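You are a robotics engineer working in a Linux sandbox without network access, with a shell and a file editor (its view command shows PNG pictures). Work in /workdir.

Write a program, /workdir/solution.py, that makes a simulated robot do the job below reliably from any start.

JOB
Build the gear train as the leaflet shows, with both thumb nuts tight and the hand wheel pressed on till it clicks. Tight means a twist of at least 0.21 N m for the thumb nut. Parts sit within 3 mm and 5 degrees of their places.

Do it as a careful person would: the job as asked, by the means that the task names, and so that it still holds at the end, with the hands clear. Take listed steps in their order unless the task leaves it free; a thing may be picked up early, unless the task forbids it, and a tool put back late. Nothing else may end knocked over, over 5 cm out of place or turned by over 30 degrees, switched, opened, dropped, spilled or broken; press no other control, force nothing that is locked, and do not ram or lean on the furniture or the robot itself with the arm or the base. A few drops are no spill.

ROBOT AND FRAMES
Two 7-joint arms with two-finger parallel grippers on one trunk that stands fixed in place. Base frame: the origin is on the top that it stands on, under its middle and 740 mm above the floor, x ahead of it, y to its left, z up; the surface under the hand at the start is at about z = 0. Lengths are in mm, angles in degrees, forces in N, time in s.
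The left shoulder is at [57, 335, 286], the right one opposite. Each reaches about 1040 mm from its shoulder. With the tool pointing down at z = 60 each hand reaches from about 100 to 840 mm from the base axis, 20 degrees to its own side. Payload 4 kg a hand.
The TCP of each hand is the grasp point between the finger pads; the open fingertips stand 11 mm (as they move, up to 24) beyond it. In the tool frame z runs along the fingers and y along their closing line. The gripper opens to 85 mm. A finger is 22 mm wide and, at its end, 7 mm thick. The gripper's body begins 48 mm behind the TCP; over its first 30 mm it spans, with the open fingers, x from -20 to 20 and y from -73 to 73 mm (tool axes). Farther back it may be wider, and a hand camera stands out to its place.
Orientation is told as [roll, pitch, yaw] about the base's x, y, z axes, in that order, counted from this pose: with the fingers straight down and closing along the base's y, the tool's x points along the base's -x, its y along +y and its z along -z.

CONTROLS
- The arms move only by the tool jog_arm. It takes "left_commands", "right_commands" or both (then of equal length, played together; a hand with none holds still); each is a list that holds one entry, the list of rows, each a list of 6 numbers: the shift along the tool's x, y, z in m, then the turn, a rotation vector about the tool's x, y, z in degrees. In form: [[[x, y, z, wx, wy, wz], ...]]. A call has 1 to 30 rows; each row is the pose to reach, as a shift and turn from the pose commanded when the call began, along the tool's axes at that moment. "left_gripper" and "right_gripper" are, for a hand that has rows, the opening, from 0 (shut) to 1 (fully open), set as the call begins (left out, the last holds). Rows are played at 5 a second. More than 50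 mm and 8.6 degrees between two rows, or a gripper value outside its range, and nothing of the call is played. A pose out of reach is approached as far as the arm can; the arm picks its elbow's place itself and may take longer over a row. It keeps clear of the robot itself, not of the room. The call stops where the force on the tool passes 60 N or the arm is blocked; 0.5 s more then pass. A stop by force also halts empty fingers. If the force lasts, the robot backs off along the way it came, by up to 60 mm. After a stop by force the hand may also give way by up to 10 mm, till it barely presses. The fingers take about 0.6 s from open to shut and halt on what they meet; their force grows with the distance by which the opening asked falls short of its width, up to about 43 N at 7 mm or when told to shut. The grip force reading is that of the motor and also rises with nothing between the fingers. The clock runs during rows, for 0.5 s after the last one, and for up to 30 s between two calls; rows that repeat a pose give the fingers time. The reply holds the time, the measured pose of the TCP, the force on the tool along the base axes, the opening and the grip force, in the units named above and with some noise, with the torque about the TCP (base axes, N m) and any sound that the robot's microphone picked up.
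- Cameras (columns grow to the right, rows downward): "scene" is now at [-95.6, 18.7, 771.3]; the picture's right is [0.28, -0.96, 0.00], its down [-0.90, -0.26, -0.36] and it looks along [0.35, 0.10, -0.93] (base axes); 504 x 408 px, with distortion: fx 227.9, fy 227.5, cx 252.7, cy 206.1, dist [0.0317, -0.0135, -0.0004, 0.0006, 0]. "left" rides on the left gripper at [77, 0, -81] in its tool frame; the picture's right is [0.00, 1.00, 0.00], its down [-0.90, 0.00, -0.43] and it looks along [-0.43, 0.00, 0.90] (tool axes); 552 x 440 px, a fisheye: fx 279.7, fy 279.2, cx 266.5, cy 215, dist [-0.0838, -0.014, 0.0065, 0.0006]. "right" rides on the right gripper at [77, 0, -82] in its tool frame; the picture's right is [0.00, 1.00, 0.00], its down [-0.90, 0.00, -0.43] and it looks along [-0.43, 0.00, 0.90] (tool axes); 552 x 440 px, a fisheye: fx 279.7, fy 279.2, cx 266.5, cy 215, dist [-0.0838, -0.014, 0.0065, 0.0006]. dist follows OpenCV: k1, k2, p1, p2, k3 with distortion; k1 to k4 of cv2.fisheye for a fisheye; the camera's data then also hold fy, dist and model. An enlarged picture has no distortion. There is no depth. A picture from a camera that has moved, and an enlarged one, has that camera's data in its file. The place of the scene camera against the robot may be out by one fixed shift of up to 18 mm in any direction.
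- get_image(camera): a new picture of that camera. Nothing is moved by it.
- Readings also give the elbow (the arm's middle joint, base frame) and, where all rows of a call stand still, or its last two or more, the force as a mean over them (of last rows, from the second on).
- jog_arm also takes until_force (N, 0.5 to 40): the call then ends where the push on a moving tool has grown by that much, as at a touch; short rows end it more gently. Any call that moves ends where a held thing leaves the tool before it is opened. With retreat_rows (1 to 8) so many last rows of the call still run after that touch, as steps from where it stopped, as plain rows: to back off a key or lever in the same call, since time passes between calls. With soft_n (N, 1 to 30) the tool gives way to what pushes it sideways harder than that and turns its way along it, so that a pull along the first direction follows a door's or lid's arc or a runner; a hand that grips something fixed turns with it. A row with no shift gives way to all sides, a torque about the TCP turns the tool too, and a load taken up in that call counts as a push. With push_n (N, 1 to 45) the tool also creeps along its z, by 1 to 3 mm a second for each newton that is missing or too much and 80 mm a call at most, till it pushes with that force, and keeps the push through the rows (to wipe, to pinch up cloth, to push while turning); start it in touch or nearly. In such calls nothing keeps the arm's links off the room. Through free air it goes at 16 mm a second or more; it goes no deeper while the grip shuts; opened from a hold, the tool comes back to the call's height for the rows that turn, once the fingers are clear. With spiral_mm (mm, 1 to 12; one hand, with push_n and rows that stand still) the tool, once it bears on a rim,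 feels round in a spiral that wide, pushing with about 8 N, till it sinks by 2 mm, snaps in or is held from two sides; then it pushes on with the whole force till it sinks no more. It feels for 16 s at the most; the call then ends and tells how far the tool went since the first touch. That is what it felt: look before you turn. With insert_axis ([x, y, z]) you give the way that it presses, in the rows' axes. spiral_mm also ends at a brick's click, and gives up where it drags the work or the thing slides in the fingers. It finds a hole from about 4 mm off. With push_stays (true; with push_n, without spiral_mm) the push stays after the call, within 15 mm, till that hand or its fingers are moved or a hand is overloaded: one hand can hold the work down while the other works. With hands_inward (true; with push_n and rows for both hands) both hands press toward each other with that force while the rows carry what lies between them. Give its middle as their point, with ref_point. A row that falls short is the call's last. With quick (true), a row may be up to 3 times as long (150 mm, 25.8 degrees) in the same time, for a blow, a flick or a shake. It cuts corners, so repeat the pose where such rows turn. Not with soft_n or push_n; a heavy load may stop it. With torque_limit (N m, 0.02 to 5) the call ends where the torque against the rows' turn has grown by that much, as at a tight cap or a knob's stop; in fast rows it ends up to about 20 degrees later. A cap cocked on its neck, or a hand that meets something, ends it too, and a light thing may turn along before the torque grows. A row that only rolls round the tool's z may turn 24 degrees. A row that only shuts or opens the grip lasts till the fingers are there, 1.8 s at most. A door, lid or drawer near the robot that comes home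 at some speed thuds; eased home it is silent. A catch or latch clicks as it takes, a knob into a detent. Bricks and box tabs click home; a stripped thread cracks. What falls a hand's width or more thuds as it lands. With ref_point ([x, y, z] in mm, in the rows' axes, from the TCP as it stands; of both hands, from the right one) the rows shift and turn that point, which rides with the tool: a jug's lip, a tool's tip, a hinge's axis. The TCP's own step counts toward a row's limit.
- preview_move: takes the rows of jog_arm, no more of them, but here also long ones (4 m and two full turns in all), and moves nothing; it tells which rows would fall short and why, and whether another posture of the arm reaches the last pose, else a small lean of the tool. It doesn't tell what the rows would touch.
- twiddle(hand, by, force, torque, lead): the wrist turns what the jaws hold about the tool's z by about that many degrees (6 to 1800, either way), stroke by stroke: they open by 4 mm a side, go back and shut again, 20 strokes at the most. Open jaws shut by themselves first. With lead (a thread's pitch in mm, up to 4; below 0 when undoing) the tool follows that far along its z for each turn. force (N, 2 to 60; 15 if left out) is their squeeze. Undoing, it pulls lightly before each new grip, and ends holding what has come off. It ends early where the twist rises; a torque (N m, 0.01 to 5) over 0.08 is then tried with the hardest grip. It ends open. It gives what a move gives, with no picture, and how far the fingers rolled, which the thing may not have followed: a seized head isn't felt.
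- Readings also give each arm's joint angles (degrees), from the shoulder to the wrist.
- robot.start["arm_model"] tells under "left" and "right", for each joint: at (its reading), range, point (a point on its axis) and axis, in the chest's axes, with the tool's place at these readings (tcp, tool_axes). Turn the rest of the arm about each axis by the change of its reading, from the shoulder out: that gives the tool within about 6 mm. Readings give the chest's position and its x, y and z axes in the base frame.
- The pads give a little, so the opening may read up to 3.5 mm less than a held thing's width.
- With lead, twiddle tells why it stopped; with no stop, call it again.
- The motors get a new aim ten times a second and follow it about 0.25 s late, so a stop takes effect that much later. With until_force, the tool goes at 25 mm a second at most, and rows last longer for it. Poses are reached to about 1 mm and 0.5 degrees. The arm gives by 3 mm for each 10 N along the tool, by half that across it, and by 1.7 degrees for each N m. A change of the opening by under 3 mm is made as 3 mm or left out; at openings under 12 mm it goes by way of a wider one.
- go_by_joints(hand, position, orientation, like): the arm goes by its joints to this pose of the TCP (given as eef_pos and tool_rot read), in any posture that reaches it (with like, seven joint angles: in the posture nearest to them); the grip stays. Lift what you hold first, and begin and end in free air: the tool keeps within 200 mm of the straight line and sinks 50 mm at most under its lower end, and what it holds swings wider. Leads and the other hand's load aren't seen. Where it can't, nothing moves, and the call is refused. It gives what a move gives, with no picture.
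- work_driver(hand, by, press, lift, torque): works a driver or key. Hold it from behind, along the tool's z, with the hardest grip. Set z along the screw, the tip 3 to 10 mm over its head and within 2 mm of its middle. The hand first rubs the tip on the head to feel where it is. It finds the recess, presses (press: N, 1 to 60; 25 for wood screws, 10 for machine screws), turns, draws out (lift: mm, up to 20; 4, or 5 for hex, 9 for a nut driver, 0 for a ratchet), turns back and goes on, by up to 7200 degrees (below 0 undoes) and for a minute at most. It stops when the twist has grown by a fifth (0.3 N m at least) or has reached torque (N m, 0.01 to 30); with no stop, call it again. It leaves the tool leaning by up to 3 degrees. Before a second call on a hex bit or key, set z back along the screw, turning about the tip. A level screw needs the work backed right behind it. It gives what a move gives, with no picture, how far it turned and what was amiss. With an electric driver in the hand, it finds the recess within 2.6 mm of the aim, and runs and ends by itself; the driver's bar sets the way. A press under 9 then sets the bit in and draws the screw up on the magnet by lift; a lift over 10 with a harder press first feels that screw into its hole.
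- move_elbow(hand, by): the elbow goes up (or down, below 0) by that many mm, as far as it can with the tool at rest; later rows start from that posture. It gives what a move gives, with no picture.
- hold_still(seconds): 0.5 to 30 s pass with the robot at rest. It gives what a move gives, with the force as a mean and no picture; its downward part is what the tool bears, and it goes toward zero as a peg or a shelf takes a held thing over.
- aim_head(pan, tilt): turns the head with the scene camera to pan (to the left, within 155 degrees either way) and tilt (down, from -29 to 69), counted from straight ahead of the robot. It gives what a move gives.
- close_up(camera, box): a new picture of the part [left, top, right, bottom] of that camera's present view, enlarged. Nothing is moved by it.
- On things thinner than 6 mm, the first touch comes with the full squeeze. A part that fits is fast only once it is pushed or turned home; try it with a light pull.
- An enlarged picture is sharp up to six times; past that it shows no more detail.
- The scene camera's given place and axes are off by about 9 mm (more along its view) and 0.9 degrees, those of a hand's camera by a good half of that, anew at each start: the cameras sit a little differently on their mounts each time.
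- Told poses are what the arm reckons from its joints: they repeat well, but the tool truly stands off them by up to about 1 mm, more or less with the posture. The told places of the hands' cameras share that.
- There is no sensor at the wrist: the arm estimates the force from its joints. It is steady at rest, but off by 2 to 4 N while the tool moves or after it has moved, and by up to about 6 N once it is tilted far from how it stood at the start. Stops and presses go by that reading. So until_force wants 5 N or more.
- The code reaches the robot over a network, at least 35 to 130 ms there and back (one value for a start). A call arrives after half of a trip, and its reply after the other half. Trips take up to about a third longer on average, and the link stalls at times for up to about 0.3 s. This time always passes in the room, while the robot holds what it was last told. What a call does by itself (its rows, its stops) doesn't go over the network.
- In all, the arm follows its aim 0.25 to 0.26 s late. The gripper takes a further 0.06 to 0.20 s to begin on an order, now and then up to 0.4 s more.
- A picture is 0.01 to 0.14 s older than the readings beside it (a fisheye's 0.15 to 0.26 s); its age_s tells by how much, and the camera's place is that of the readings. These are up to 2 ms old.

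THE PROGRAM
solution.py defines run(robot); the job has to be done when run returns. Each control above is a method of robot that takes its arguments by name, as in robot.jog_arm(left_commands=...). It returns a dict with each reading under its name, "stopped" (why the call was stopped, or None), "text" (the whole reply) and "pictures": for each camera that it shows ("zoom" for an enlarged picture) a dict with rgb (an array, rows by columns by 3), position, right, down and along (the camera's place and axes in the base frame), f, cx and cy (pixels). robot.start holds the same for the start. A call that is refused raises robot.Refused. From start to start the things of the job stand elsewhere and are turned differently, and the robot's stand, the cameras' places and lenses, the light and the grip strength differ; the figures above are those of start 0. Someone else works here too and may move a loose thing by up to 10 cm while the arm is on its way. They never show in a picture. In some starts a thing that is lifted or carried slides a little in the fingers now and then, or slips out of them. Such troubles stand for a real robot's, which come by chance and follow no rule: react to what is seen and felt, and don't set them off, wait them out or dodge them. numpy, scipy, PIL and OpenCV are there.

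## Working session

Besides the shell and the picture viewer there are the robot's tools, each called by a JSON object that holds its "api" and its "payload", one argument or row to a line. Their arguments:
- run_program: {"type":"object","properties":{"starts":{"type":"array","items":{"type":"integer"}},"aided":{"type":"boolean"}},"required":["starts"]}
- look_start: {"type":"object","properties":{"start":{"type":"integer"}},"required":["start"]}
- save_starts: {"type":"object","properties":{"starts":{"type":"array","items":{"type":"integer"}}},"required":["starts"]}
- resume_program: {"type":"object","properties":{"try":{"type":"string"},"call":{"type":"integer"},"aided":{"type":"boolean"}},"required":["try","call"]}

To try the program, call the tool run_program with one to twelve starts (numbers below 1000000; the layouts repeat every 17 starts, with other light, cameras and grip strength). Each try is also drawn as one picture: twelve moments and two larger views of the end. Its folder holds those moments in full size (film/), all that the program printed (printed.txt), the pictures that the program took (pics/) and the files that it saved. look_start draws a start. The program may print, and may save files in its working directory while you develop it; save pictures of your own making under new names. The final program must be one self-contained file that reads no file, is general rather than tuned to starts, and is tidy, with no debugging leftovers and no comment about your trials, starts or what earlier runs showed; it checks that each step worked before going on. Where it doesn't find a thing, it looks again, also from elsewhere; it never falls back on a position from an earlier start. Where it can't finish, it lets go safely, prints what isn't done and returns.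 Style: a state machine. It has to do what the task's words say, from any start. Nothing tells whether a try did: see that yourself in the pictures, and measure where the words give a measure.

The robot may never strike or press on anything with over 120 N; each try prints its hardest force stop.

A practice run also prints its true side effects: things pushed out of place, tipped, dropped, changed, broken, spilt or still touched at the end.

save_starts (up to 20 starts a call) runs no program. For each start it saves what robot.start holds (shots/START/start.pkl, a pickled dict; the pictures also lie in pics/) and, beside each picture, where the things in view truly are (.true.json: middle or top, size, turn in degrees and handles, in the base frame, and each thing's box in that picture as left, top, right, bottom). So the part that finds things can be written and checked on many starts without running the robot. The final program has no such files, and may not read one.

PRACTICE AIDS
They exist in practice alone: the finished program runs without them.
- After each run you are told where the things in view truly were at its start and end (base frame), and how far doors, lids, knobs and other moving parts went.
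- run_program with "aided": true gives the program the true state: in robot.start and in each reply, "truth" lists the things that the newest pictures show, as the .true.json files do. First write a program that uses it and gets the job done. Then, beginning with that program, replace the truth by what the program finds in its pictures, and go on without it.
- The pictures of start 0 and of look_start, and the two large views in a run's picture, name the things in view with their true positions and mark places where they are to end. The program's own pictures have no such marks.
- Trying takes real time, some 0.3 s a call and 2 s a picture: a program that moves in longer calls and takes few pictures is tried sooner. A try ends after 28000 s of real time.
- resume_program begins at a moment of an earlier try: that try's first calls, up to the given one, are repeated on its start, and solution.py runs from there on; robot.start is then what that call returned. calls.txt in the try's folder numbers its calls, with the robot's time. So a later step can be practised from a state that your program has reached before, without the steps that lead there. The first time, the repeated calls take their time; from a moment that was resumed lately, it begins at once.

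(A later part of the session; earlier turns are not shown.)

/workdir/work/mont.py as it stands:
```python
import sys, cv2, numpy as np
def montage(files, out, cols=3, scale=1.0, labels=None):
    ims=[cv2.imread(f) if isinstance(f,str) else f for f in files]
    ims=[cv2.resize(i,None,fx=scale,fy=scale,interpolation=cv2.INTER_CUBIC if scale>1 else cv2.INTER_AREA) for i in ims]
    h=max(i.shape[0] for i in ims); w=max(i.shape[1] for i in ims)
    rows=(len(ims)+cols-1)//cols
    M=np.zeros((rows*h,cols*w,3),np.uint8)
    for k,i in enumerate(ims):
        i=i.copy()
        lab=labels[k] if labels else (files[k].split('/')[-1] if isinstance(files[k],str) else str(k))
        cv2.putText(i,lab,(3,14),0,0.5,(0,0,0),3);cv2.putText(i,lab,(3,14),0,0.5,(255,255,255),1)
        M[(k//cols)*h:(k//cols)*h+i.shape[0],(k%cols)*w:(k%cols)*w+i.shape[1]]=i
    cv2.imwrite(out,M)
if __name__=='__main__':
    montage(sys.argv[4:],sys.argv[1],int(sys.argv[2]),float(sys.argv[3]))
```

```bash
cd /workdir; cat src/20_view.py src/25_sight.py src/60_eyes.py
```

```text
# ---------------------------------------------------------------------------- pictures


class View:
    """A picture with its camera; the mount corrects the camera's told place and axes."""

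    def __init__(self, picture, mount=np.zeros(6)):
        self.picture = picture
        self.rgb = picture["rgb"]
        self.focal = np.array([picture["f"], picture.get("fy", picture["f"])])
        self.centre = np.array([picture["cx"], picture["cy"]])
        u, _, vt = np.linalg.svd([picture["right"], picture["down"], picture["along"]])
        self.told_axes = u @ vt
        self.remount(mount)

    def remount(self, mount):
        self.position = self.picture["position"] + mount[:3] @ self.told_axes
        self.axes = Rotation.from_rotvec(mount[3:], degrees=True).as_matrix().T @ self.told_axes
        return self

    def project(self, points):
        local = (np.asarray(points, float) - self.position) @ self.axes.T
        across, depth = local[..., :2], local[..., 2:]
        if self.picture.get("model") == "fisheye":
            radius = np.linalg.norm(across, axis=-1, keepdims=True) + 1e-9
            angle = np.arctan2(radius, depth)
            bent = angle * np.polyval([*self.picture["dist"][3::-1], 1.0], angle ** 2)
            return across * bent / radius * self.focal + self.centre
        return across / np.maximum(depth, 1.0) * self.focal + self.centre

    def on_level(self, pixels, z):
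        """Where the rays through pixels of an enlarged picture meet a height."""
        slopes = (np.asarray(pixels, float) - self.centre) / self.focal
        rays = slopes @ self.axes[:2] + self.axes[2]
        return self.position + rays * ((z - self.position[2]) / rays[..., 2:])


def enlarge(link, name, whole, points, spread=1.5):
    """An enlarged picture of the part of a camera's whole view that holds the points."""
    pixels = np.clip(whole.project(points), whole.centre - spread * whole.focal,
                     whole.centre + spread * whole.focal)
    size = np.array(whole.rgb.shape[1::-1])
    low, high = np.clip(pixels.min(0), 0, size - 24), np.clip(pixels.max(0), 24, size)
    box = [int(edge) for edge in (*low, *np.maximum(high, low + 24))]
    return link("close_up", camera=name, box=box)["pictures"]["zoom"]


# ---------------------------------------------------------------------------- outlines

WOOD_SHARES = (0.435, 0.345, 0.22)      # of red, green and blue in the table's colour
NEUTRAL = (0.24, 0.30, 0.46)
PALETTE = {     # relative to the table's colour: the three shares, least and most brightness
    "wood": ((0.333, 0.333, 0.333), 0.62, 1.5),
    "murky": ((0.333, 0.333, 0.333), 0.0, 0.42),
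    "red": ((0.57, 0.19, 0.24), 0.12, 0.9),
    "orange": ((0.50, 0.30, 0.20), 0.25, 1.2),
    "yellow": ((0.41, 0.42, 0.17), 0.2, 1.3),
    "green": ((0.15, 0.49, 0.36), 0.1, 0.9),
    "blue": ((0.12, 0.23, 0.65), 0.2, 1.2),
    "purple": ((0.21, 0.17, 0.62), 0.2, 1.3),
    "black": ((0.28, 0.31, 0.41), 0.0, 0.33),
    "grey": (NEUTRAL, 0.6, 1.15),
    "white": (NEUTRAL, 1.55, 9.0),
}


def wood_colour(rgb):
    """The table's colour in a picture; None if too little of it shows."""
    pixels = cv2.blur(rgb, (5, 5))[::4, ::4].reshape(-1, 3).astype(float)
    total = pixels.sum(1, keepdims=True) + 1
    wooden = (np.linalg.norm(pixels / total - WOOD_SHARES, axis=1) < 0.065) & (total[:, 0] > 110)
    return np.median(pixels[wooden], 0) if wooden.mean() > 0.08 else None


def holes(mask):
    """The small gaps in a mask."""
    _, labels, boxes, _ = cv2.connectedComponentsWithStats(np.uint8(~mask))
    return (boxes[:, cv2.CC_STAT_AREA] < mask.size / 50)[labels] & ~mask


def hulls(mask):
    """The convex hulls of those patches of a mask that fill most of theirs."""
    filled = np.zeros(mask.shape, np.uint8)
    for outline in cv2.findContours(np.uint8(mask), cv2.RETR_EXTERNAL, cv2.CHAIN_APPROX_SIMPLE)[0]:
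        hull = cv2.convexHull(outline)
        if cv2.contourArea(outline) > cv2.contourArea(hull) / 2:
            cv2.fillConvexPoly(filled, hull, 1)
    return filled > 0


class Sight(View):
    """A view whose pixels are sorted by colour, and of which some are hidden by known things."""

    def __init__(self, picture, mount, wood):
        super().__init__(picture, mount)
        relative = cv2.GaussianBlur(self.rgb.astype(np.float32), (0, 0), 0.8) / wood
        relative = (relative + 0.08 * np.array(NEUTRAL)).astype(np.float32)
        shares, level = relative / relative.sum(2, keepdims=True), np.log(relative.mean(2))
        self.gaps = {}
        for name, (own, least, most) in PALETTE.items():
            excess = level - np.clip(level, math.log(least + 1e-3), math.log(most))
            self.gaps[name] = np.hypot(np.linalg.norm(shares - np.float32(own), axis=2),
                                       0.2 * excess)
        self.maps = {}
        self.hidden = np.zeros(self.rgb.shape[:2], bool)

    def likeness(self, colours):
        """From 1 on these colours to -1 on the others."""
        if colours not in self.maps:
            own = np.min([self.gaps[name] for name in colours], 0)
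            other = np.min([gap for name, gap in self.gaps.items() if name not in colours], 0)
            likeness = np.clip(2 * (other - own) / (other + own + 0.01), -1, 1)
            if colours == PILLAR.colours:
                sheen = self.gaps["grey"] == other
                likeness[sheen & hulls(likeness > 0)] = 1
            if "wood" not in colours:
                likeness[holes(likeness > 0)] = 1
            self.maps[colours] = likeness
        return np.where(self.hidden, 0, self.maps[colours])

    def scale(self, point):
        """Pixels to the mm at a point."""
        return self.focal[0] / max((point - self.position) @ self.axes[2], 20.0)

    def sample(self, image, pixels):
        return map_coordinates(image, [pixels[..., 1], pixels[..., 0]], order=1)

    def cover(self, solids, margin=0.0):
        """The pixels that convex solids cover."""
        mask = np.zeros(self.rgb.shape[:2], np.uint8)
        for solid in solids:
            ahead = solid[(solid - self.position) @ self.axes[2] > 15]
            if len(ahead) > 2:
                hull = cv2.convexHull(np.int32(np.round(self.project(ahead) * 8)))
                cv2.fillConvexPoly(mask, hull, 1, shift=3)
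                if margin:
                    width = min(100, round(2 * margin * self.scale(ahead.mean(0))))
                    cv2.polylines(mask, [hull], True, 1, max(1, width), shift=3)
        return mask > 0

    def without(self, solids, margin=0.0):
        """This sight with some more things hidden."""
        sight = copy.copy(self)
        sight.hidden = self.hidden | self.cover(solids, margin)
        return sight

    def share_seen(self, solids):
        points = np.concatenate(solids)
        points = (points + points.mean(0)) / 2
        if np.min((points - self.position) @ self.axes[2]) < 30:
            return 0.0
        return self.sample(np.float32(~self.hidden), self.project(points)).mean()

    def agreement(self, colours, solids):
        """How well a patch of colour and the solids overlap, from 0 to 1, their very edge aside."""
        inside = self.cover(solids)
        width = 2 * max(1, round(0.7 * self.scale(solids[0].mean(0)))) + 1
        edge = cv2.morphologyEx(np.uint8(inside), cv2.MORPH_GRADIENT, np.ones((width, width))) > 0
        counted = self.cover(solids, 8.0) & ~edge & ~self.hidden
        inside, patch = inside[counted], self.likeness(colours)[counted] > 0
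        return (inside & patch).sum() / ((inside | patch).sum() + 1)

    def match(self, pattern, places, yaws):
        """The placement at which a pattern best shows, and how well, from -1 to 1.

        The pattern pairs colours with the points of a thing that should show them.
        """
        scores = np.zeros((len(yaws), len(places)))
        for colours, points in pattern:
            likeness = self.likeness(colours)
            for row, yaw in zip(scores, yaws):
                placed = places[:, None] + to_base((0, 0, 0, yaw), points)
                row += self.sample(likeness, self.project(placed)).mean(1) / len(pattern)
        turn, place = np.unravel_index(scores.argmax(), scores.shape)
        return np.array([*places[place], yaws[turn]]), scores.max()

    def patches(self, colours, z):
        """The middle pixel of each whole patch of these colours, and its area at a height."""
        mask = self.likeness(colours) > 0
        if colours == PILLAR.colours:       # the fringe of a hidden dark thing is no patch
            mask = self.maps[colours] > 0
        _, labels, boxes, middles = cv2.connectedComponentsWithStats(np.uint8(mask))
        cut = {0, *labels[[0, -1]].ravel(), *labels[:, [0, -1]].ravel()}
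        whole = set(np.unique(labels[~self.hidden])) - cut
        return [(pixel, area / self.scale(self.on_level(pixel, z)) ** 2)
                for label, (pixel, area) in enumerate(zip(middles, boxes[:, cv2.CC_STAT_AREA]))
                if area > 20 and label in whole]


class Trace:
    """Points along the outline of some solids, each with where that edge shows in a picture."""

    def __init__(self, sight, likeness, solids, reach):
        points = np.concatenate(solids)
        pixels = sight.project(points)
        self.sight, self.scale = sight, sight.scale(points.mean(0))
        blends, normals, first = [], [], 0
        for solid in solids:
            own = np.float32(pixels[first:first + len(solid)])
            corners = first + cv2.convexHull(own, returnPoints=False).ravel()
            sides = pixels[np.roll(corners, -1)] - pixels[corners]
            lengths = np.r_[0, np.cumsum(np.linalg.norm(sides, axis=1))]
            marks = np.arange(0, lengths[-1], max(self.scale, lengths[-1] / 200))
            side, share = np.divmod(np.interp(marks, lengths, np.arange(len(lengths))), 1)
            side = side.astype(int) % len(corners)
            blends.append(np.c_[corners[side], np.roll(corners, -1)[side], share])
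            normals.append(sides[side, ::-1] * (1, -1) / np.diff(lengths)[side, None])
            first += len(solid)
        self.blends, self.normals = np.concatenate(blends), np.concatenate(normals)
        self.find_edges(likeness, sight.cover(solids), self.pixels(points), reach * self.scale)

    def pixels(self, points):
        a, b = points[self.blends[:, :2].T.astype(int)]
        return self.sight.project(a + (b - a) * self.blends[:, 2:])

    def find_edges(self, likeness, covered, outline, reach):
        steps = np.linspace(-1, 1, 41) * max(reach, 3.0)
        profiles = self.sight.sample(likeness, outline[:, None]
                                     + steps[:, None] * self.normals[:, None])
        sums = np.cumsum(profiles, 1)
        last, rows = np.minimum(sums.argmax(1), len(steps) - 2), np.arange(len(outline))
        inner, outer = profiles[rows, last], profiles[rows, last + 1]
        offsets = steps[last] + (steps[1] - steps[0]) * inner / np.maximum(inner - outer, 1e-6)
        good = (inner > 0) & (outer < 0) & (sums[rows, last] > 2)
        good &= sums[rows, last] - sums[:, -1] > 2
        good &= self.sight.sample(np.float32(covered), outline + 2.5 * self.normals) < 0.5
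        self.edges = (outline + offsets[:, None] * self.normals)[good]
        self.blends, self.normals = self.blends[good], self.normals[good]

    def misses(self, points):
        return ((self.pixels(points) - self.edges) * self.normals).sum(1) / self.scale


def fit(sights, colours, solids_at, spreads, reaches):
    """The changes, of about these spreads, that lay the solids' outline on the edges of a colour.

    Each round looks for edges within its reach. The outline may be wider or narrower all round.
    """
    likenesses = [sight.likeness(colours) for sight in sights]
    changes = np.zeros(len(spreads))
    stiffness = np.diag(1 / np.r_[spreads, 0.7] ** 2)
    for reach in reaches:
        solids = solids_at(changes)
        traces = [Trace(sight, likeness, solids, reach)
                  for sight, likeness in zip(sights, likenesses) if sight.share_seen(solids)]

        def misses(values):
            points = np.concatenate(solids_at(values))
            return np.concatenate([[]] + [trace.misses(points) for trace in traces])

        base = misses(changes)
        slopes = [(misses(changes + nudge) - base) / 0.05 for nudge in 0.05 * np.eye(len(changes))]
        slopes = np.array([*slopes, np.ones(len(base))])
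        weights = np.ones(len(base))
        for _ in range(5):
            step = -np.linalg.solve(slopes * weights @ slopes.T + stiffness,
                                    slopes * weights @ base + stiffness @ np.r_[changes, 0])
            weights = 1 / (1 + ((base + step @ slopes) / (reach / 3)) ** 2) ** 2
        changes = changes + step[:-1]
    solids_at(changes)
    return changes


# ---------------------------------------------------------------------------- finding things

GOOD_MATCH = 0.9            # of an outline with a patch, from which a part is plainly seen
FAIR_MATCH = 0.68
MOSTLY = 0.6                # of a part has to be in sight for it to be judged
SHADES = {SPACER: (1.0, math.inf), PILLAR: (0.0, 0.62)}     # of colourless parts on the grey plate
HEAD_TILT = 66.0
TILES = grid((90, 440), (-390, 0, 390))     # the middles of the head camera's enlarged pictures
TILE_HALF = (210.0, 230.0)
DARK = ("grey", "black")
NOT_WHITE = ("wood", *DARK)
PLATE_PATTERN = (
    (DARK, grid(range(-115, 116, 23), (-35, 0, 35), PLATE_TOP)),
    (("wood",), rectangle(np.add(PLATE_HALF, 12), 0, 8)),
    (("white", "blue"), grid(range(-100, 101, 20), [STAND_OFFSET], STAND_TOP + 6)))
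BRIDGE_PATTERN = (      # about the middle of its ring
    (("blue",), disc((0, 0, 0), 8.5, 12)),
    (("white",), grid(range(-160, 55, 12), (-8, 8))),
    (NOT_WHITE, grid(range(-160, 55, 12), (-19, 19))))
ROUND_PLATE = rectangle((165, 100), PLATE_TOP, 5) + (0, 28, 0)
LEAFLET_SLOPE = np.array([(1, 0, 0), (0, *LEAFLET_RIDGE), (0, 0, 0)])
LEAFLET_FACE = grid((-LEAFLET_HALF_WIDTH, LEAFLET_HALF_WIDTH), (0, 1)) @ LEAFLET_SLOPE
LEAFLET_PATTERN = (
    (("white",), (rectangle((200, 0.47), 0, 15) + (0, 0.5, 0)) @ LEAFLET_SLOPE),
    (("white", "grey"), grid(range(-180, 181, 30), (0.1, 0.2, 0.5, 0.8)) @ LEAFLET_SLOPE),
    (("wood",), (rectangle((224, 0.54), 0, 15) + (0, 0.5, 0)) @ LEAFLET_SLOPE))


def rated(sights, part):
    quality = np.mean([sight.agreement(part.kind.colours, part.solids) for sight in sights])
    return replace(part, quality=quality)


def refined(sights, part, freely=False):
    """The part laid onto its outline; freely, also in its height and its tilt."""
    def changed(changes):
        return part.moved(changes[:3], *changes[3:])

    turns = part.fallen or part.kind is BRIDGE
    spreads = np.array([10, 10, 8 * freely, 15 * turns, 8 * turns * freely]) + 0.01
    changes = fit(sights, part.kind.colours, lambda changes: changed(changes).solids, spreads,
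                  (10, 6, 6, 6))
    return rated(sights, changed(changes))


def lies(kind):
    """The ways in which a round part may lie on a level of height 0, upright first."""
    for tilt, yaw in [(0, 0), *itertools.product(falls(kind), range(0, 360, 20))]:
        part = Part(kind, np.zeros(3), yaw, tilt)
        yield part.moved(-part.middle * (1, 1, 0) - part.bottom * UP)


def likeliest(sights, parts, freely=False):
    """Of the ways that a part may lie, the one that best explains the sights."""
    upright = refined(sights, parts[0], freely)
    if upright.quality > GOOD_MATCH and not freely:
        return upright
    fallen = sorted((rated(sights, part) for part in parts[1:]), key=lambda part: -part.quality)
    best = max((refined(sights, part, freely) for part in fallen[:3]), key=lambda part: part.quality)
    return best if best.quality > upright.quality + 0.06 else upright


def sighted(sights, part):
    """Where the lines of sight through the patches nearest to a part meet."""
    weights, sums = 0.001 * np.eye(3), 0.001 * part.middle
    for sight in sights:
        seen = [sight.on_level(pixel, part.middle[2])
                for pixel, area in sight.patches(part.kind.colours, part.middle[2])
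                if area > part.kind.radius ** 2]
        for point in sorted(seen, key=lambda point: distance(point, part.middle))[:1]:
            ray = (point - sight.position) / np.linalg.norm(point - sight.position)
            across = np.eye(3) - np.outer(ray, ray)
            weights, sums = weights + across, sums + across @ point
    return np.linalg.solve(weights, sums)


def shade(sight, part):
    """How bright the top of a part is against what shows beside it."""
    grey, top = cv2.blur(sight.rgb.mean(2), (3, 3)) + 5, part.kind.height
    rim, beside = (np.median(sight.sample(grey, sight.project(part.place(points))))
                   for points in (disc((0, 0, top), part.kind.radius - 1.5, 48),
                                  grid((-6, 0, 6), (-16, 16), top)))
    return rim / beside


def register(sights, plate, mount, spreads):
    """The camera's mount and the plate's placement that best explain sights of the plate.

    The spreads are those of the camera's place, of its axes and of the plate's place.
    """
    def placement(changes):
        return plate + np.insert(changes[6:], 2, 0)

    def outline(changes):
        for sight in sights:
            sight.remount(mount + changes[:6])
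        return [to_base(placement(changes), slab(PLATE_HALF, 4, PLATE_TOP, 9))]

    spreads = np.repeat(spreads, 3) * np.r_[np.ones(8), 0.2] + 0.001
    changes = fit(sights, DARK, outline, spreads, (18, 12, 8, 4, 2, 1.5, 1))
    return mount + changes[:6], placement(changes)


def near(sight, pattern, rough, name):
    """A thing's placement, in a closer sight than the one that gave its rough placement."""
    places = rough[:3] + grid(range(-36, 37, 3), range(-36, 37, 3))
    placement, score = sight.match(pattern, places, rough[3] + np.arange(-9, 10, 1.5))
    if score < 0.3:
        raise Setback(f"the {name} is not to be seen")
    return placement


class Eyes:
    """Finds things in the cameras' pictures, and keeps the bench up to date."""

    def __init__(self, link, bench):
        self.link, self.bench = link, bench
        self.mount = np.zeros(6)    # of the head's camera
        self.whole = None           # its whole view
        self.woods = {name: wood_colour(picture["rgb"])
                      for name, picture in link.robot.start["pictures"].items()}

    def sight(self, camera, picture, mount):
        """A picture sorted by colour, against the table's colour in it or in the one before."""
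        woods = (wood_colour(picture["rgb"]), self.woods[camera], 400 * np.array(WOOD_SHARES))
        self.woods[camera] = next(wood for wood in woods if wood is not None)
        return Sight(picture, mount, self.woods[camera])

    def head_sight(self, points):
        sight = self.sight("scene", enlarge(self.link, "scene", self.whole, points), self.mount)
        return sight.without([solid for arm in self.bench.arms for solid in arm.solids])

    def hand_sight(self, arm, points):
        fingers = [(radius * BALL + centre) @ arm.axes.T + arm.position
                   for *centre, radius in hand_spheres(arm.opening) if centre[2] > -80]
        return self.sight(arm.side, arm.picture(points), arm.mount).without(fingers, 1.5)

    # ------------------------------------------------------------------ the fixed things

    def survey(self, pan):
        self.link("aim_head", pan=pan, tilt=HEAD_TILT)
        self.link("hold_still", seconds=0.5)
        self.mount = np.zeros(6)
        self.whole = self.sight("scene", self.link("get_image", camera="scene")["pictures"]["scene"],
                                self.mount)
        rough, _ = self.whole.match(PLATE_PATTERN, grid(range(60, 650, 12), range(-500, 501, 12)),
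                                    range(0, 360, 9))
        sight = self.head_sight(to_base(rough, ROUND_PLATE))
        _, plate = register([sight], near(sight, PLATE_PATTERN, rough, "plate"), self.mount, (0, 0, 10))
        self.bench.plate, self.bench.leaflet = plate, self.find_leaflet(plate)

    def find_leaflet(self, plate):
        """It stands behind the plate and faces the same way."""
        places = to_base(plate, grid(range(-252, 253, 6), range(110, 400, 6)))
        rough, _ = self.whole.match(LEAFLET_PATTERN, places, plate[3] + np.arange(-12, 13, 2))
        sight = self.head_sight(to_base(rough, LEAFLET_FACE * 1.2 - (0, 40, 0)))
        rough = near(sight, LEAFLET_PATTERN, rough, "leaflet")

        def placement(changes):
            return rough + np.insert(changes, 2, 0)

        return placement(fit([sight], ("white",),
                             lambda changes: [to_base(placement(changes), LEAFLET_FACE)],
                             (10, 10, 2), (10, 5, 3)))

    def calibrate(self, arm, sights):
        """Finds both the plate and how the camera sits on the hand, from sights all round it."""
        if len(sights) < 3:
            raise Setback(f"the {arm.side} hand cannot look round the base plate")
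        rough = np.mean([near(sight, PLATE_PATTERN, self.bench.plate, "plate") for sight in sights], 0)
        arm.mount, arm.plate = register(sights, rough, arm.mount, (4, 0.7, 10))

    def anchor(self, plate):
        """Corrects the head's camera by the plate as the hands have found it."""
        sight = self.head_sight(to_base(self.bench.plate, ROUND_PLATE))
        shift = sight.told_axes @ (plate - self.bench.plate)[:3]
        self.mount, _ = register([sight], plate, self.mount + np.r_[shift, 0, 0, 0], (10, 0.9, 0))
        self.whole.remount(self.mount)
        self.bench.plate, self.bench.leaflet = plate, self.find_leaflet(plate)

    # ------------------------------------------------------------------ the loose parts

    def look_round(self):
        self.bench.tiles = [self.head_sight(middle + rectangle(TILE_HALF, 0)) for middle in TILES]
        self.update(self.bench.tiles)

    def blind_spots(self):
        """The places on the table that the robot's own shoulders and trunk hide from the head."""
        eye = self.whole.position
        hiders = [arm.shoulder + 50 * UP for arm in self.bench.arms] + [BRACKET.max(0) * (1, 0, 1)]
        return [eye + (hider - eye) * eye[2] / (eye[2] - hider[2]) for hider in hiders]

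    def focus(self, sight, kind, but=None):
        """The sight without the known things that could hide a part or be taken for one."""
        bench = self.bench
        others = [solid for part in bench.parts + bench.mounted if part is not but
                  for solid in part.solids]
        sight = sight.without(others, 2.0).without(bench.scenery(), 5.0)
        return sight.without(bench.fixtures(), 2.0) if kind is SPACER else sight

    def update(self, sights):
        for kind in self.bench.wanted():
            for sight in sights:
                self.follow(sight, kind)
                self.discover(self.focus(sight, kind), kind)

    def follow(self, sight, kind):
        """Finds the known parts again, or forgets them where their places are seen empty."""
        for part in [part for part in self.bench.parts if part.kind is kind]:
            own = self.focus(sight, kind, but=part)
            if own.share_seen(part.solids) > MOSTLY:
                self.bench.parts.remove(part)
                if part.checked or kind is BRIDGE:
                    self.take_in(own, refined([own], part))
                else:
                    self.take_in(own, self.round_part(own, kind, own.project(part.middle)))

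    def discover(self, sight, kind):
        if kind is BRIDGE:
            for pixel, area in sight.patches(("blue",), STAND_TOP):
                if 120 < area < 700:
                    self.take_in(sight, self.bridge(sight, pixel))
            return
        for pixel, area in sight.patches(kind.colours, kind.centre):
            if kind.radius ** 2 < area < 4 * kind.radius * (kind.height + kind.radius):
                self.take_in(sight, self.round_part(sight, kind, pixel))

    def take_in(self, sight, part):
        known = any(other.kind is part.kind and distance(other.middle, part.middle) < 12
                    for other in self.bench.parts)
        if (not known and part.quality > FAIR_MATCH and self.bench.holds(part.foot)
                and sight.share_seen(part.solids) > MOSTLY):
            self.bench.parts.append(part)

    def round_part(self, sight, kind, pixel):
        floor = self.bench.floor(sight.on_level(pixel, kind.centre))
        return likeliest([sight], [
            lie.moved(sight.on_level(pixel, floor + lie.middle[2]) - lie.middle)
            for lie in lies(kind)])

    @staticmethod
    def bridge(sight, pixel):
        """The bridge whose blue ring would be at a pixel."""
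        place = sight.on_level([pixel], STAND_TOP + BRIDGE.height)
        ring, _ = sight.match(BRIDGE_PATTERN, place, range(0, 360, 2))
        foot = to_base(ring, (-BRIDGE_RING, 0, -BRIDGE.height))
        return refined([sight], Part(BRIDGE, foot, ring[3]))

    def examine(self, part, sights):
        """Finds from sights on several sides how a part lies, and how high."""
        bench, kind = self.bench, part.kind
        sights = [self.focus(sight, kind, but=part) for sight in sights]
        sights = [sight for sight in sights if sight.share_seen(part.solids) > MOSTLY]
        bench.parts.remove(part)
        if not sights:
            return
        if len(sights) == 1:
            part = refined(sights, part)
        elif kind is BRIDGE:
            part = refined(sights, refined(sights, part, True), True)
        else:
            middle = sighted(sights, part)
            part = likeliest(sights, [lie.moved(middle - lie.middle) for lie in lies(kind)], True)
        gap = part.bottom - bench.floor(part.middle)
        if part.quality > FAIR_MATCH:
            bench.parts.append(replace(part.moved(-gap * UP * (gap < 4)), checked=True))

    def part_on_pin(self, arm, step):
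        """The step's part at whatever height it sits on its pin; None if it is not there."""
        kind = step.kind
        part = Part(kind, to_base(arm.plate, (step.station, 0, step.seat)), arm.plate[3])
        sight = self.hand_sight(arm, np.concatenate([part.points, disc(part.middle, 55)]))
        if kind in SHADES:
            return part if SHADES[kind][0] < shade(sight, part) < SHADES[kind][1] else None
        part = max((rated([sight], part.moved(rise * UP)) for rise in range(-3, 60, 3)),
                   key=lambda part: part.quality)
        shift = fit([sight], kind.colours, lambda shift: part.moved(shift).solids,
                    (0.05, 0.05, 5), (6, 6, 6))
        part = rated([sight], part.moved(shift))
        return replace(part, checked=True) if part.quality > 0.5 else None
```

```bash
cd /workdir; cat src/70_task.py; cat dev/log.py dev/fault.py dev/states.py
```

```text
# ---------------------------------------------------------------------------- the job

STATES_PER_STEP = 120       # after so many states without a finished step, it gives up
HEAD_PANS = (0, 35, -35)
LOOKOUTS = grid((-70, 130, 330, 530), range(-500, 501, 200))
MESH_TURNS = (12, -12, 6, -6, 18, 0, -15, 9, -3, 15, -9, 3)
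SPIRALS = (3, 5, 8)
SNUG_TORQUE, FIRM_TORQUE = 0.3, 0.42     # N m
PRESS_FORCE = 45.0


class Builder:
    """The state machine: each state is a method that returns the next one."""

    def __init__(self, robot):
        self.link = Link(robot)
        self.arms = [Arm(self.link, side) for side in ("left", "right")]
        self.bench = Bench(self.arms)
        self.eyes = Eyes(self.link, self.bench)
        self.planner = Planner(self.bench)
        self.pans = itertools.cycle(HEAD_PANS)
        self.steps = list(STEPS)
        self.plan = None
        self.grip = None        # while a part is held
        self.begin_step()

    def begin_step(self):
        self.patience = STATES_PER_STEP
        self.part = None        # the one being worked on, as it last stood
        self.wary = False       # after a setback, a part may lie in any way
        self.at_pin = False     # from lowering the part onto its pin till the look at it there
        self.tightened = False
        self.link.sounds.clear()
        self.looks = self.look_elsewhere()

    @property
    def step(self):
        return self.steps[0]

    @property
    def arm(self):
        return self.plan.arm

    def run(self):
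        state = self.survey
        while state and self.steps and self.patience > 0:
            self.patience -= 1
            try:
                state = state()
            except Setback as setback:
                print(f"{self.step.kind.name}: {setback}")
                self.patience -= 5
                state = self.recover
        self.finish()

    # ------------------------------------------------------------------ getting to know the bench

    def survey(self):
        for arm in self.arms:
            arm.rise(PARK_HEIGHT)
        for arm in self.arms:
            if not arm.parked:
                arm.follow(arm.swing(arm.pose, arm.rest), opening=FULL_OPENING)
                arm.park()
        self.eyes.survey(next(self.pans))
        return self.calibrate

    def calibrate(self):
        bench = self.bench
        for arm in self.arms:
            stops = bench.visit(arm, to_base(bench.plate, (0, 20, 0)), (-120, -60, 0, 60, 120))
            self.eyes.calibrate(arm, [self.eyes.hand_sight(arm, to_base(bench.plate, ROUND_PLATE))
                                      for _ in stops])
        bench.give_way_to(None)
        self.eyes.anchor(np.mean([arm.plate for arm in self.arms], 0))
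        bench.measured = True
        return self.take_stock

    def take_stock(self):
        self.bench.give_way_to(None)
        self.eyes.look_round()
        return self.find

    def candidates(self):
        return [part for part in self.bench.parts if part.kind is self.step.kind]

    def find(self):
        if not self.candidates():
            return self.search
        pin = to_base(self.bench.plate, (self.step.station, 0, 0))
        part = self.part = min(self.candidates(),
                               key=lambda part: distance(part.foot, pin) + 1000 * part.fallen)
        trusted = part.checked or self.bench.rests_plainly(part) and not self.wary
        return self.choose_grasp if trusted else self.examine

    def search(self):
        for _ in self.looks:
            if self.candidates():
                return self.find
        print(f"{self.step.kind.name}: it is nowhere to be seen")
        return None

    def look_elsewhere(self):
        """Looks from where the hand is, from the head, then from all over; yields after each."""
        bench, eyes = self.bench, self.eyes
        last = [] if self.part is None else [self.part.foot * (1, 1, 0)]
        for arm, point in itertools.product(self.arms, last):
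            if not arm.parked:
                yield eyes.update([eyes.hand_sight(arm, disc(point, 170))])
        bench.give_way_to(None)
        yield eyes.look_round()
        likely = last + sorted(eyes.blind_spots(), key=lambda point: distance(point, bench.plate))
        others = sorted(LOOKOUTS, key=lambda point: distance(point, [*last, bench.plate][0]))
        for point in filter(bench.holds, likely + others):
            arm = bench.handiest(point)
            for _ in itertools.islice(bench.visit(arm, point, (0, 70, -70), (180.0,)), 2):
                yield eyes.update([eyes.hand_sight(arm, disc(point, 190))])

    def examine(self):
        """Finds from several sides how the part lies."""
        part, arm = self.part, self.bench.handiest(self.part.foot)
        stops = self.bench.visit(arm, part.middle, (-90, 0, 90), (TRAVEL_HEIGHT,))
        round_it = np.concatenate([part.points, disc(part.middle, 75)])
        self.eyes.examine(part, [self.eyes.hand_sight(arm, round_it) for _ in stops])
        return self.find

    # ------------------------------------------------------------------ fetching a part

    def choose_grasp(self):
        self.plan = self.planner.plan(self.part, self.step)
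        return self.approach

    def grasp_pose(self):
        heading = self.plan.heading
        if self.part.kind is BRIDGE or self.part.fallen:
            heading += wrap(2 * (self.part.yaw - heading)) / 2
        return hand_at(self.arm, self.part, heading, self.plan.lean)

    def approach(self):
        """Comes down in two stages and looks at each, since things may be moved meanwhile."""
        width = held_width(self.part)
        self.bench.travel(self.arm, at_height(self.grasp_pose(), TRAVEL_HEIGHT),
                          opening=width + FINGER_ROOM)
        if not self.still_there(110):
            return self.find
        self.arm.follow([at_height(self.grasp_pose(), TRAVEL_HEIGHT - 5)])
        self.descend(max(self.part.points[:, 2].max() + 12, 48) + finger_reach(width))
        if not self.still_there(75):
            self.arm.rise(TRAVEL_HEIGHT)
            return self.find
        return self.grasp

    def still_there(self, radius):
        """Looks at the part and round it; tells whether the chosen grasp still suits."""
        before = self.part
        round_it = np.concatenate([before.points, disc(before.foot, radius)])
        self.eyes.update([self.eyes.hand_sight(self.arm, round_it)])
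        same = [part for part in self.candidates() if distance(part.middle, before.middle) < 25
                and abs(part.tilt - before.tilt) < 12]
        if not same:
            return False
        self.part = min(same, key=lambda part: distance(part.middle, before.middle))
        blocks = self.bench.blocks(without=self.part)
        return self.planner.room_at(self.arm, self.grasp_pose(), held_width(before), blocks) > -1

    def descend(self, z):
        if self.arm.lower(z):
            raise Setback("the fingers met something on the way down")

    def grasp(self):
        arm, part, pose = self.arm, self.part, self.grasp_pose()
        self.bench.parts.remove(part)
        arm.settle(at_height(pose, arm.position[2]))
        self.descend(pose[2])
        arm.set_opening(0)
        if not -4 < arm.opening - held_width(part) < 5:
            raise Setback(f"the fingers closed to {arm.opening} mm")
        self.grip = Grip.taking(arm, part, arm.pose)
        self.looks = self.look_elsewhere()
        if self.plan.spot is None and distance(arm.position, self.on_pin(0)) < 4:
            return self.seat
        arm.follow([self.grip.lifted(arm.pose)], step=20)
        self.check_grip()
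        return self.carry

    def holding(self):
        return self.grip is not None and -5 < self.arm.opening - self.grip.width < 6

    def check_grip(self):
        if not self.holding():
            raise Setback("it has slipped out of the fingers")

    def on_pin(self, z):
        pin = to_base(self.arm.plate, (self.step.station, 0, z))
        return self.grip.pose_for(pin, self.plan.goal_heading)

    def goal(self):
        if self.plan.spot is None:
            return self.on_pin(self.step.entry + 7)
        return self.grip.standing(self.plan.spot, self.plan.goal_heading)

    def carry(self):
        self.bench.travel(self.arm, self.grip.lifted(self.goal()), self.grip.body, step=28)
        self.check_grip()
        return self.align if self.plan.spot is None else self.set_down

    def set_down(self):
        arm, pose = self.arm, self.goal()
        arm.follow([self.grip.lifted(pose)])
        arm.lower(pose[2] - 2)
        if arm.position[2] > pose[2] + 8 or not self.holding():
            raise Setback("it did not reach the table")
        self.part = self.grip.part_at(arm.pose)
        self.part.foot[2] -= self.part.bottom
        self.bench.parts.append(self.part)
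        self.let_go()
        return self.find

    def let_go(self):
        self.arm.set_opening(self.grip.width + FINGER_ROOM - 2)
        self.grip = None
        self.arm.rise(TRAVEL_HEIGHT)

    # ------------------------------------------------------------------ fitting it

    def align(self):
        self.arm.settle(self.goal())
        return self.seat

    def gap(self):
        """How far the held part still has to go down."""
        return self.grip.part_at(self.arm.pose).foot[2] - self.step.let_go

    def seat(self):
        """Lowers the part down its pin, feeling for the pin and for the gaps between teeth."""
        arm, step = self.arm, self.step
        self.at_pin = True
        turns, spirals = list(MESH_TURNS if step.meshes else ()), list(SPIRALS)
        while self.gap() > 3 and spirals:
            arm.lower(self.on_pin(step.let_go - 2)[2])
            self.check_grip()
            if 3 < self.gap() < TOOTH_HEIGHT + 6 and turns:
                clear = arm.pose + (0, 0, 3, 0, 0)
                arm.follow([clear, np.r_[clear[:3], self.on_pin(0)[3] + turns.pop(0), clear[4]]])
            elif self.gap() > 3:
                arm.jog([STILL] * 5, push_n=10, spiral_mm=spirals.pop(0))
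        if self.gap() > step.entry - step.let_go - 2.5:
            raise Setback("it does not go onto its pin")
        if step.kind is NUT:
            return self.tighten
        self.let_go()
        return self.press if step.kind is WHEEL else self.inspect

    def tighten(self):
        """Turns the nut down, from a fresh grip if the hand is not right over the stud."""
        arm, step = self.arm, self.step
        nut = Part(NUT, to_base(arm.plate, (step.station, 0, step.let_go)))
        pose = hand_at(arm, nut, self.plan.goal_heading)
        if np.linalg.norm(arm.position - pose[:3]) > 2.5:
            arm.set_opening(NUT.width + FINGER_ROOM)
            arm.settle(pose)
        snug = any(arm.twist(1800, SNUG_TORQUE) for _ in range(5))
        self.tightened = snug and (arm.twist(90, FIRM_TORQUE) or arm.twist(720, SNUG_TORQUE))
        self.let_go()
        return self.inspect

    def clicked(self):
        return any("snap" in sound or "click" in sound for sound in self.link.sounds)

    def press(self):
        """Pushes on the wheel with the shut fingertips till it clicks."""
        arm, step = self.arm, self.step
        top = step.seat + WHEEL.height + finger_reach(0)
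        arm.set_opening(0)
        arm.settle(arm.wound(to_base(arm.plate, (step.station, 0, top + 12)), arm.pose[3]))
        arm.lower(top - 3)
        arm.jog([STILL] * 15, push_n=PRESS_FORCE)
        if not self.clicked():
            arm.jog([[0.0, 0.0, 0.001 * row, 0.0, 0.0, 0.0] for row in (1, 2, 3, 3, 3)])
        arm.jog([[0.0, 0.0, -0.008 * row, 0.0, 0.0, 0.0] for row in (1, 2, 3, 3)])
        arm.rise(TRAVEL_HEIGHT + 10)
        arm.set_opening(WHEEL.width + FINGER_ROOM)
        return self.inspect

    def inspect(self):
        step = self.step
        self.at_pin = False
        part = self.eyes.part_on_pin(self.arm, step)
        if part is None:
            raise Setback("it is not on its pin")
        fastened = {NUT: self.tightened, WHEEL: self.clicked()}.get(step.kind, True)
        if abs(part.foot[2] - step.seat) > 5 or not fastened:
            self.bench.parts.append(part)
            raise Setback("it is not home")
        part.foot[2] = step.seat
        self.bench.mounted.append(part)
        self.steps.pop(0)
        self.begin_step()
        return self.find

    # ------------------------------------------------------------------ when things go wrong

    def recover(self):
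        self.wary = True
        self.looks = self.look_elsewhere()
        if self.holding():
            return self.put_aside
        self.grip = None
        for arm in self.arms:
            if not arm.parked:
                arm.set_opening(arm.opening + FINGER_ROOM)
                arm.rise(TRAVEL_HEIGHT)
        if self.at_pin:
            return self.inspect
        return self.take_stock if self.bench.measured else self.survey

    def put_aside(self):
        """Finds a free spot for the held part, so that it can be taken afresh."""
        arm, grip, part = self.arm, self.grip, self.part
        self.at_pin = False
        arm.rise(grip.lifted(arm.pose)[2])
        spots = self.planner.free_spots(part, self.step)[:24:3] + [part.foot * (1, 1, 0)]
        for spot, pose in self.planner.releases(grip, part, spots):
            if self.bench.way_to(arm, grip.lifted(pose), grip.body):
                self.plan = replace(self.plan, goal_heading=pose[3], spot=spot)
                return self.carry
        return None

    def finish(self):
        try:
            if self.holding():
                self.arm.lower(self.grip.lifted(self.arm.pose, -2)[2])
                self.let_go()
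            if self.bench.plate is not None:
                self.bench.give_way_to(None)
        except Setback as setback:
            print(f"While clearing the hands: {setback}")
        if self.steps:
            print("Not done:", ", ".join(step.kind.name for step in self.steps))


def run(robot):
    Builder(robot).run()

# ======== dev logging
import pickle, time as _time
np.set_printoptions(precision=1,suppress=True,linewidth=200)
LOG=[]; DET=open('detail.txt','w'); CUR={}
def det(*a): print(*a,file=DET); DET.flush()
_call=Link.__call__
CAP=1500
def _snap(b):
    P=lambda p:(p.kind.name,p.foot.copy(),p.yaw,p.tilt,p.quality,p.checked)
    return dict(parts=[P(p) for p in b.bench.parts],mounted=[P(p) for p in b.bench.mounted],part=b.part and P(b.part),plate=b.bench.plate,leaflet=b.bench.leaflet,arms=[(a.mount.copy(),a.plate) for a in b.arms],mount=b.eyes.mount.copy(),woods=dict(b.eyes.woods))
def _logged(self,control,**k):
    CUR['all']=CUR.get('all',0)+1
    if CUR['all']>CAP or _time.process_time()>900: raise RuntimeError('dev cap')
    r=_call(self,control,**k); b=CUR.get('b')
    st=CUR.get('state','')
    if control=='preview_move':
        if 'fall short' in r['text']: det('     preview',r['text'][:170])
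        return r
    if control in('close_up','get_image'):
        for n,p in r['pictures'].items():
            LOG.append(dict(state=st,tag=st,cam=k['camera'],pic=dict(p,rgb=cv2.imencode('.jpg',p['rgb'][...,::-1],[cv2.IMWRITE_JPEG_QUALITY,98,cv2.IMWRITE_JPEG_SAMPLING_FACTOR,cv2.IMWRITE_JPEG_SAMPLING_FACTOR_444])[1]),snap=_snap(b),truth=r.get('truth'),read={a:v for a,v in self.readings.items() if a not in('pictures','truth','text')},step=len(STEPS)-len(b.steps),grip=b.grip and dict(width=b.grip.width,foot=b.grip.foot.copy(),lean=b.grip.lean,sense=b.grip.sense),kind=b.part.kind.name if b.part else None))
        CUR['n']=CUR.get('n',0)+1; det('   pic',len(LOG)-1,k['camera'])
        return r
    CUR['n']=CUR.get('n',0)+1
    side='left' if 'left_commands' in k else 'right' if 'right_commands' in k else k.get('hand')
    if control in('move_elbow','go_by_joints'): det('  ',control,np.array(r[side+'_joint angles']),r['stopped'] or '')
    elif side:
        arm=[a for a in b.arms if a.side==side][0]; s=''
        if b.part is not None and r.get('truth'):
            c=[t for t in r['truth'] if t['name']==b.part.kind.name]
            if c:
                t=min(c,key=lambda t:np.linalg.norm(np.array(t['centre'])-arm.position)); v=arm.axes.T@(np.array(t['centre'])-arm.position)
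                s=f"| {t['centre']} rel {v} tilt {t['tilt']} z {t['foot_top_z']}"
                if b.grip is not None and st in('carry','grasp','set_down','seat','align') and arm.opening<b.part.kind.width+4:
                    if CUR.get('g') is not b.grip: CUR['g']=b.grip; CUR['v']=v
                    if np.linalg.norm(v-CUR['v'])>2: s+=' !!SLIDE'; print('SLIDE',b.part.kind.name,st,v-CUR['v'],t['tilt']); CUR['v']=v
        ex=[x[:90] for x in r['text'].split('\n') if not x.startswith(('left_','right_','chest','head pan','time')) and 'allow' not in x and 'stopped in' not in x]
        opts={a:v for a,v in k.items() if 'commands' not in a and a!='hand'}
        det(f"  {CUR['n']} {r['time']} {side[0]} {arm.pose} w{arm.opening} F{np.array(r[side+'_wrist_force'])}",opts or '',(r['stopped'] or '')[-150:-60] if control=='jog_arm' and 'commanded' in (r['stopped'] or '') else r['stopped'] or '',ex or '',s)
    return r
Link.__call__=_logged
def _wrap(name):
    f=getattr(Builder,name)
    def g(self):
        CUR['b']=self; CUR['state']=name; det(name.upper(),self.steps[0].kind.name if self.steps else '', 'cpu',round(_time.process_time()))
        try: r=f(self)
        except Setback as e: det('SETBACK',e); raise
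        if name in('approach','examine','search','take_stock','inspect'):
            ps=self.bench.parts if name=='take_stock' else self.candidates() if self.steps and name!='inspect' else []
            T=[t for t in (LOG[-1]['truth'] or [])]
            for p in ps:
                c=sorted([t for t in T if t['name']==p.kind.name],key=lambda t:distance(t['centre'],p.foot))[:1]
                det('   part',p.kind.name,p.foot,f'yaw {p.yaw:.0f} tilt {p.tilt:.0f} q {p.quality:.2f}','checked'*p.checked,*[f"| err {p.place((0,0,p.kind.height/2))-t['centre']} tilt {t['tilt']}" for t in c])
            if name in('examine','search'): print(name[0].upper(),end=' ')
        if name=='choose_grasp':
            p=self.plan; det('  plan',p.arm.side,self.part.foot,round(p.heading),p.lean,round(p.goal_heading),p.spot)
            if self.part.fallen: print('R',end=' ')
        return r
    setattr(Builder,name,g)
for _n in STATES: 
    if hasattr(Builder,_n): _wrap(_n)
_run=run
def run(robot):
    try: _run(robot)
    finally:
        pickle.dump(LOG,open('log.pkl','wb')); det('END cpu',_time.process_time()); print('calls',CUR.get('n'),'cpu',round(_time.process_time()))
_park=Arm.park
def _p(self):
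    _park(self); det('   parked',self.side,np.array(self.reading('joint angles')))
Arm.park=_p

# ======== practice only: drop parts on purpose, skip the long nut turning
CAP=2000
STEPS=tuple(replace(s,seat=66) if s.kind is NUT else s for s in STEPS)
Arm.twist=lambda self,by,torque: True
_carry=Builder.carry; DONE=set(); RNG={}
def _dropping(self):
    n=len(self.steps)
    rng=RNG.setdefault(0,np.random.default_rng(int(abs(self.arms[0].mount[0])*1e6)))
    if n in DONE: return _carry(self)
    DONE.add(n)
    if rng.random()>DROP.get(self.step.kind.name,0.6): return _carry(self)
    CUR['state']='drop'
    arm=self.arm; way=self.bench.way_to(arm,self.grip.lifted(self.goal()),self.grip.body)
    poses=subdivide([arm.pose,*way],20,6)
    k=min(int(rng.integers(0,FAR)),len(poses)-1); lean=np.array([0,0,0,0,rng.uniform(-14,14)])
    if not arm.in_range(poses[k]+lean,10): lean*=0
    arm.follow([*poses[:k],poses[k]+lean])
    rows=arm.rows(poses[k:k+3]+lean); arm.jog(rows+rows[-1:]*8,self.grip.width+10)
    print('DROP',self.step.kind.name,'at',to_local(self.bench.plate,poses[k][:3]).round())
    det('DROP'); raise Setback('dropped')
Builder.carry=_dropping
def _frun(self):
    state=self.survey
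    while self.steps:
        while state and self.steps and self.patience>0:
            self.patience-=1
            try: state=state()
            except Setback as s:
                if str(s)!='dropped': print(f'{self.step.kind.name}: {s}')
                self.patience-=12; state=self.recover
        if self.steps:
            print('FAILED',self.step.kind.name); det('FAILED')
            if self.holding() or self.step.kind in (PILLAR,BRIDGE): break
            self.bench.mounted.append(Part(self.step.kind,np.array([-300,0,0.]))); self.steps.pop(0); self.begin_step(); state=self.recover
    self.finish()
Builder.run=_frun
DROP={}; FAR=6
STATES='survey calibrate take_stock find search examine choose_grasp approach grasp carry set_down align seat tighten press inspect recover put_aside finish'.split()
```

```bash
cd /workdir; cat work/lib.py work/fake.py work/t_plan.py work/show.py; ls runs | tail -30; nproc; free -g; df -h /workdir | tail -1
```

```text
import glob,pickle,sys,os
src=''.join(open(f).read() for f in sorted(glob.glob('/workdir/src/*.py')))
exec(compile(src,'solution_src','exec'))
sys.path.insert(0,'/workdir/work')
from mont import montage
np.set_printoptions(precision=2,suppress=True,linewidth=200)
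KINDS={k.name:k for k in (RED,YELLOW,GREEN,SPACER,PINION,PILLAR,BRIDGE,NUT,WHEEL)}
def load(r):
    L=pickle.load(open(sorted(glob.glob(f'/workdir/runs/*_start{r}/log.pkl'))[-1] if isinstance(r,int) else f'/workdir/runs/{r}/log.pkl','rb'))
    for e in L:
        if e['pic']['rgb'].ndim<3: e['pic']['rgb']=cv2.imdecode(e['pic']['rgb'],1)[...,::-1].copy()
    return L
FULL=[54,57,61,62,64,66]; PART=[20,22,27,28]; SURV=[68,69,70,72,73,75,76,77,80,82,84]
def tparts(truth): return [Part(KINDS[t['name']],np.array([*t['centre'][:2],t['foot_top_z'][0]]),t['yaw'] if t['name']=='bearing bridge' else 0) for t in truth or [] if t['name'] in KINDS and t['tilt']<3]
def tplate(L):
    t=[t for e in L[:8] for t in e['truth'] if t['name']=='bearing bridge'][0]
    return np.array([*(np.array([*t['centre'][:2],0])-85*direction(t['yaw']+90)),t['yaw']])
def tleaf(L):
    t=([t for e in L for t in e['truth'] or [] if t['name']=='leaflet']+[None])[0]
    if t is None: return np.full(4,np.nan)
    return np.array([*(np.array([*t['centre'][:2],0])-93.5*direction(t['yaw']+90)),t['yaw']])
from lib import *
import time
class FArm:
    def __init__(s,side): s.side=side; s.sign=1 if side=='left' else -1; s.mount=np.zeros(6); s.plate=None; s.shoulder=np.array([57,335*s.sign,286.]); s.e=None
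    def reading(s,n): return s.e['read'][f'{s.side}_{n}']
    position=Arm.position; axes=Arm.axes; opening=Arm.opening
    def picture(s,points): return s.e['pic']
class FLink:
    def __init__(s,L):
        s.L=L; s.queue=[]
        class R: pass
        s.robot=R(); s.robot.start={'pictures':{c:[e for e in L if e['cam']==c and e['tag'] in('survey','cal')][0]['pic'] for c in('scene','left','right')}}
    def __call__(s,control,**k):
        if control=='get_image': return {'pictures':{'scene':s.L[0]['pic']}}
        if control=='close_up': return {'pictures':{'zoom':s.queue.pop(0)['pic']}}
def setup(r,cache=True):
    L=load(r); arms=[FArm('left'),FArm('right')]; b=Bench(arms); link=FLink(L); ey=Eyes(link,b)
    tag=lambda t:[e for e in L if e['tag']==t]
    f=f'/workdir/work/cache_{r}.pkl'
    def hs(e):
        a=arms[e['cam']=='right']; a.e=e; return ey.hand_sight(a,None)
    if cache and os.path.exists(f):
        arms[0].mount,arms[0].plate,arms[1].mount,arms[1].plate,ey.mount,b.plate,b.leaflet=pickle.load(open(f,'rb')); ey.whole=View(L[0]['pic'],ey.mount)
        return L,b,ey,link,hs
    link.queue=tag('plate')+tag('leaflet'); ey.survey(0); b.first=(b.plate.copy(),b.leaflet.copy())
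    for a in arms: ey.calibrate(a,[hs(e) for e in tag('cal') if e['cam']==a.side])
    link.queue=tag('plate')+tag('leaflet'); ey.anchor((arms[0].plate+arms[1].plate)/2)
    pickle.dump((arms[0].mount,arms[0].plate,arms[1].mount,arms[1].plate,ey.mount,b.plate,b.leaflet),open(f,'wb'))
    return L,b,ey,link,hs
def compare(parts,truth):
    out=[]; T=tparts(truth); used=set()
    for t in T:
        c=[p for p in parts if p.kind is t.kind and distance(p.foot,t.foot)<30]
        if not c: out.append('MISS '+t.kind.name+str(t.foot)); continue
        p=min(c,key=lambda p:distance(p.foot,t.foot)); used.add(id(p))
        out.append(f"{t.kind.name[:3] if t.kind is not PINION else 'pin'} {distance(p.foot,t.foot):.0f}/{p.quality*100:.0f}"+(f'T{p.tilt:.0f}' if p.tilt>1 else ''))
    out+=[f'FALSE {p.kind.name}{p.foot.round(0)} {p.quality:.2f} T{p.tilt:.0f}' for p in parts if id(p) not in used]
    return ' '.join(out)
def crop(s,own,kind,centre,parts=(),half=45,size=200):
    p=s.project(centre); k=size/(2*half*s.scale(centre))
    M=np.array([[k,0,size/2-k*p[0]],[0,k,size/2-k*p[1]]]); W=lambda im,fl=cv2.INTER_CUBIC:cv2.warpAffine(im,M,(size,size),flags=fl)
    im=W(s.rgb[...,::-1].copy()); lk=W(np.float32(own.likeness(kind.colours)),cv2.INTER_LINEAR); hid=W(np.uint8(own.hidden),cv2.INTER_NEAREST)>0
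    im[hid]=im[hid]*.6+np.array([90,0,90])
    cv2.drawContours(im,cv2.findContours(np.uint8(lk>0),cv2.RETR_LIST,cv2.CHAIN_APPROX_NONE)[0],-1,(255,255,0),1)
    for part,c in parts:
        for so in part.solids: cv2.polylines(im,[cv2.convexHull(np.int32(np.round(s.project(so)@M[:,:2].T+M[:,2])))],True,c,1)
    return im
def replay(L,i):
    e=L[i]; s=e['snap']; P=lambda t:Part(KINDS[t[0]],*t[1:])
    arms=[FArm('left'),FArm('right')]; b=Bench(arms,s['plate'],s['leaflet'],[P(t) for t in s['parts']],[P(t) for t in s['mounted']],measured=True)
    for a,(m,p) in zip(arms,s['arms']): a.mount,a.plate,a.e,a.hand_length=m,p,e,309.5
    ey=Eyes.__new__(Eyes); ey.bench=b; ey.mount=s['mount']; ey.woods=dict(s['woods'])
    if e['cam']=='scene': sight=ey.sight('scene',e['pic'],ey.mount).without([x for a in arms for x in a.solids])
    else: sight=ey.hand_sight(arms[e['cam']=='right'],None)
    return b,ey,sight
for _n in 'solids pose azimuth wound wrist_turn in_range swing'.split(): setattr(FArm,_n,Arm.__dict__[_n])
from fake import *
import re
def last_pic(r,pat,n=0):
    f=sorted(glob.glob(f'/workdir/runs/*_start{r}/detail.txt'))[-1] if isinstance(r,int) else f'/workdir/runs/{r}/detail.txt'; i=0
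    for l in open(f):
        m=re.match(r'   pic (\d+)',l)
        if m: i=int(m[1])
        if re.search(pat,l):
            if n==0: return i
            n-=1
if __name__=='__main__':
  ims=[];labs=[]
  for r,pat in [(125,'can take the blue'),(125,'can take the long'),(128,'can take the long'),(131,'can take the long'),(133,'can take the short'),(124,'can take the bear')]:
    L=load(r); i=last_pic(r,pat); ims.append(L[i]['pic']['rgb'][...,::-1].copy()); labs.append(f'{r} {i}')
    b,ey,s=replay(L,i+1); t=L[i+1]['snap']['part']; part=[p for p in b.parts if p.kind.name==t[0] and distance(p.foot,t[1])<1][0]
    P=Planner(b); print(r,i,part.kind.name,'local',to_local(b.plate,part.middle),'yaw',wrap(part.yaw-b.plate[3]),'leaflet',to_local(b.leaflet,part.middle))
    for a in b.arms:
        for turn in (0,180):
            out=[]
            for lean in (-40,-20,0,20,40,56):
                pose=hand_at(a,part,part.yaw+turn,lean); out.append(round(max(-99,P.room_at(a,pose,held_width(part),b.blocks(without=part)))))
            print('   ',a.side,round(distance(a.shoulder,part.middle)),'wrist',round(a.wrist_turn(pose)),out)
  montage(ims,'/workdir/work/m.png',3,0.6,labs)
import sys; sys.path.insert(0,'/workdir/work')
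from lib import *
def show(run,idx,cols=3,scale=1.0,out='/workdir/work/m.png'):
    L=load(int(run) if run.isdigit() else run)
    montage([L[i]['pic']['rgb'][...,::-1].copy() for i in idx],out,cols,scale,[f"{i} {L[i]['tag']} {L[i]['kind']}" for i in idx])
if __name__=='__main__':
    show(sys.argv[1],[int(x) for x in sys.argv[4:]],int(sys.argv[2]),float(sys.argv[3]))
016_start70
016_start72
016_start73
016_start75
016_start76
016_start77
016_start80
016_start82
016_start84
017_start100
017_start102
017_start105
017_start112
018_start120
018_start121
018_start122
018_start126
018_start130
018_start132
019_start132
020_start132
021_start132
022_start123
022_start124
022_start125
022_start127
022_start128
022_start131
022_start133
022_start135
2
               total        used        free      shared  buff/cache   available
Mem:               3           0           3           0           0           3
Swap:              0           0           0
/dev/vda        252G  2.6G   79G   4% /
```

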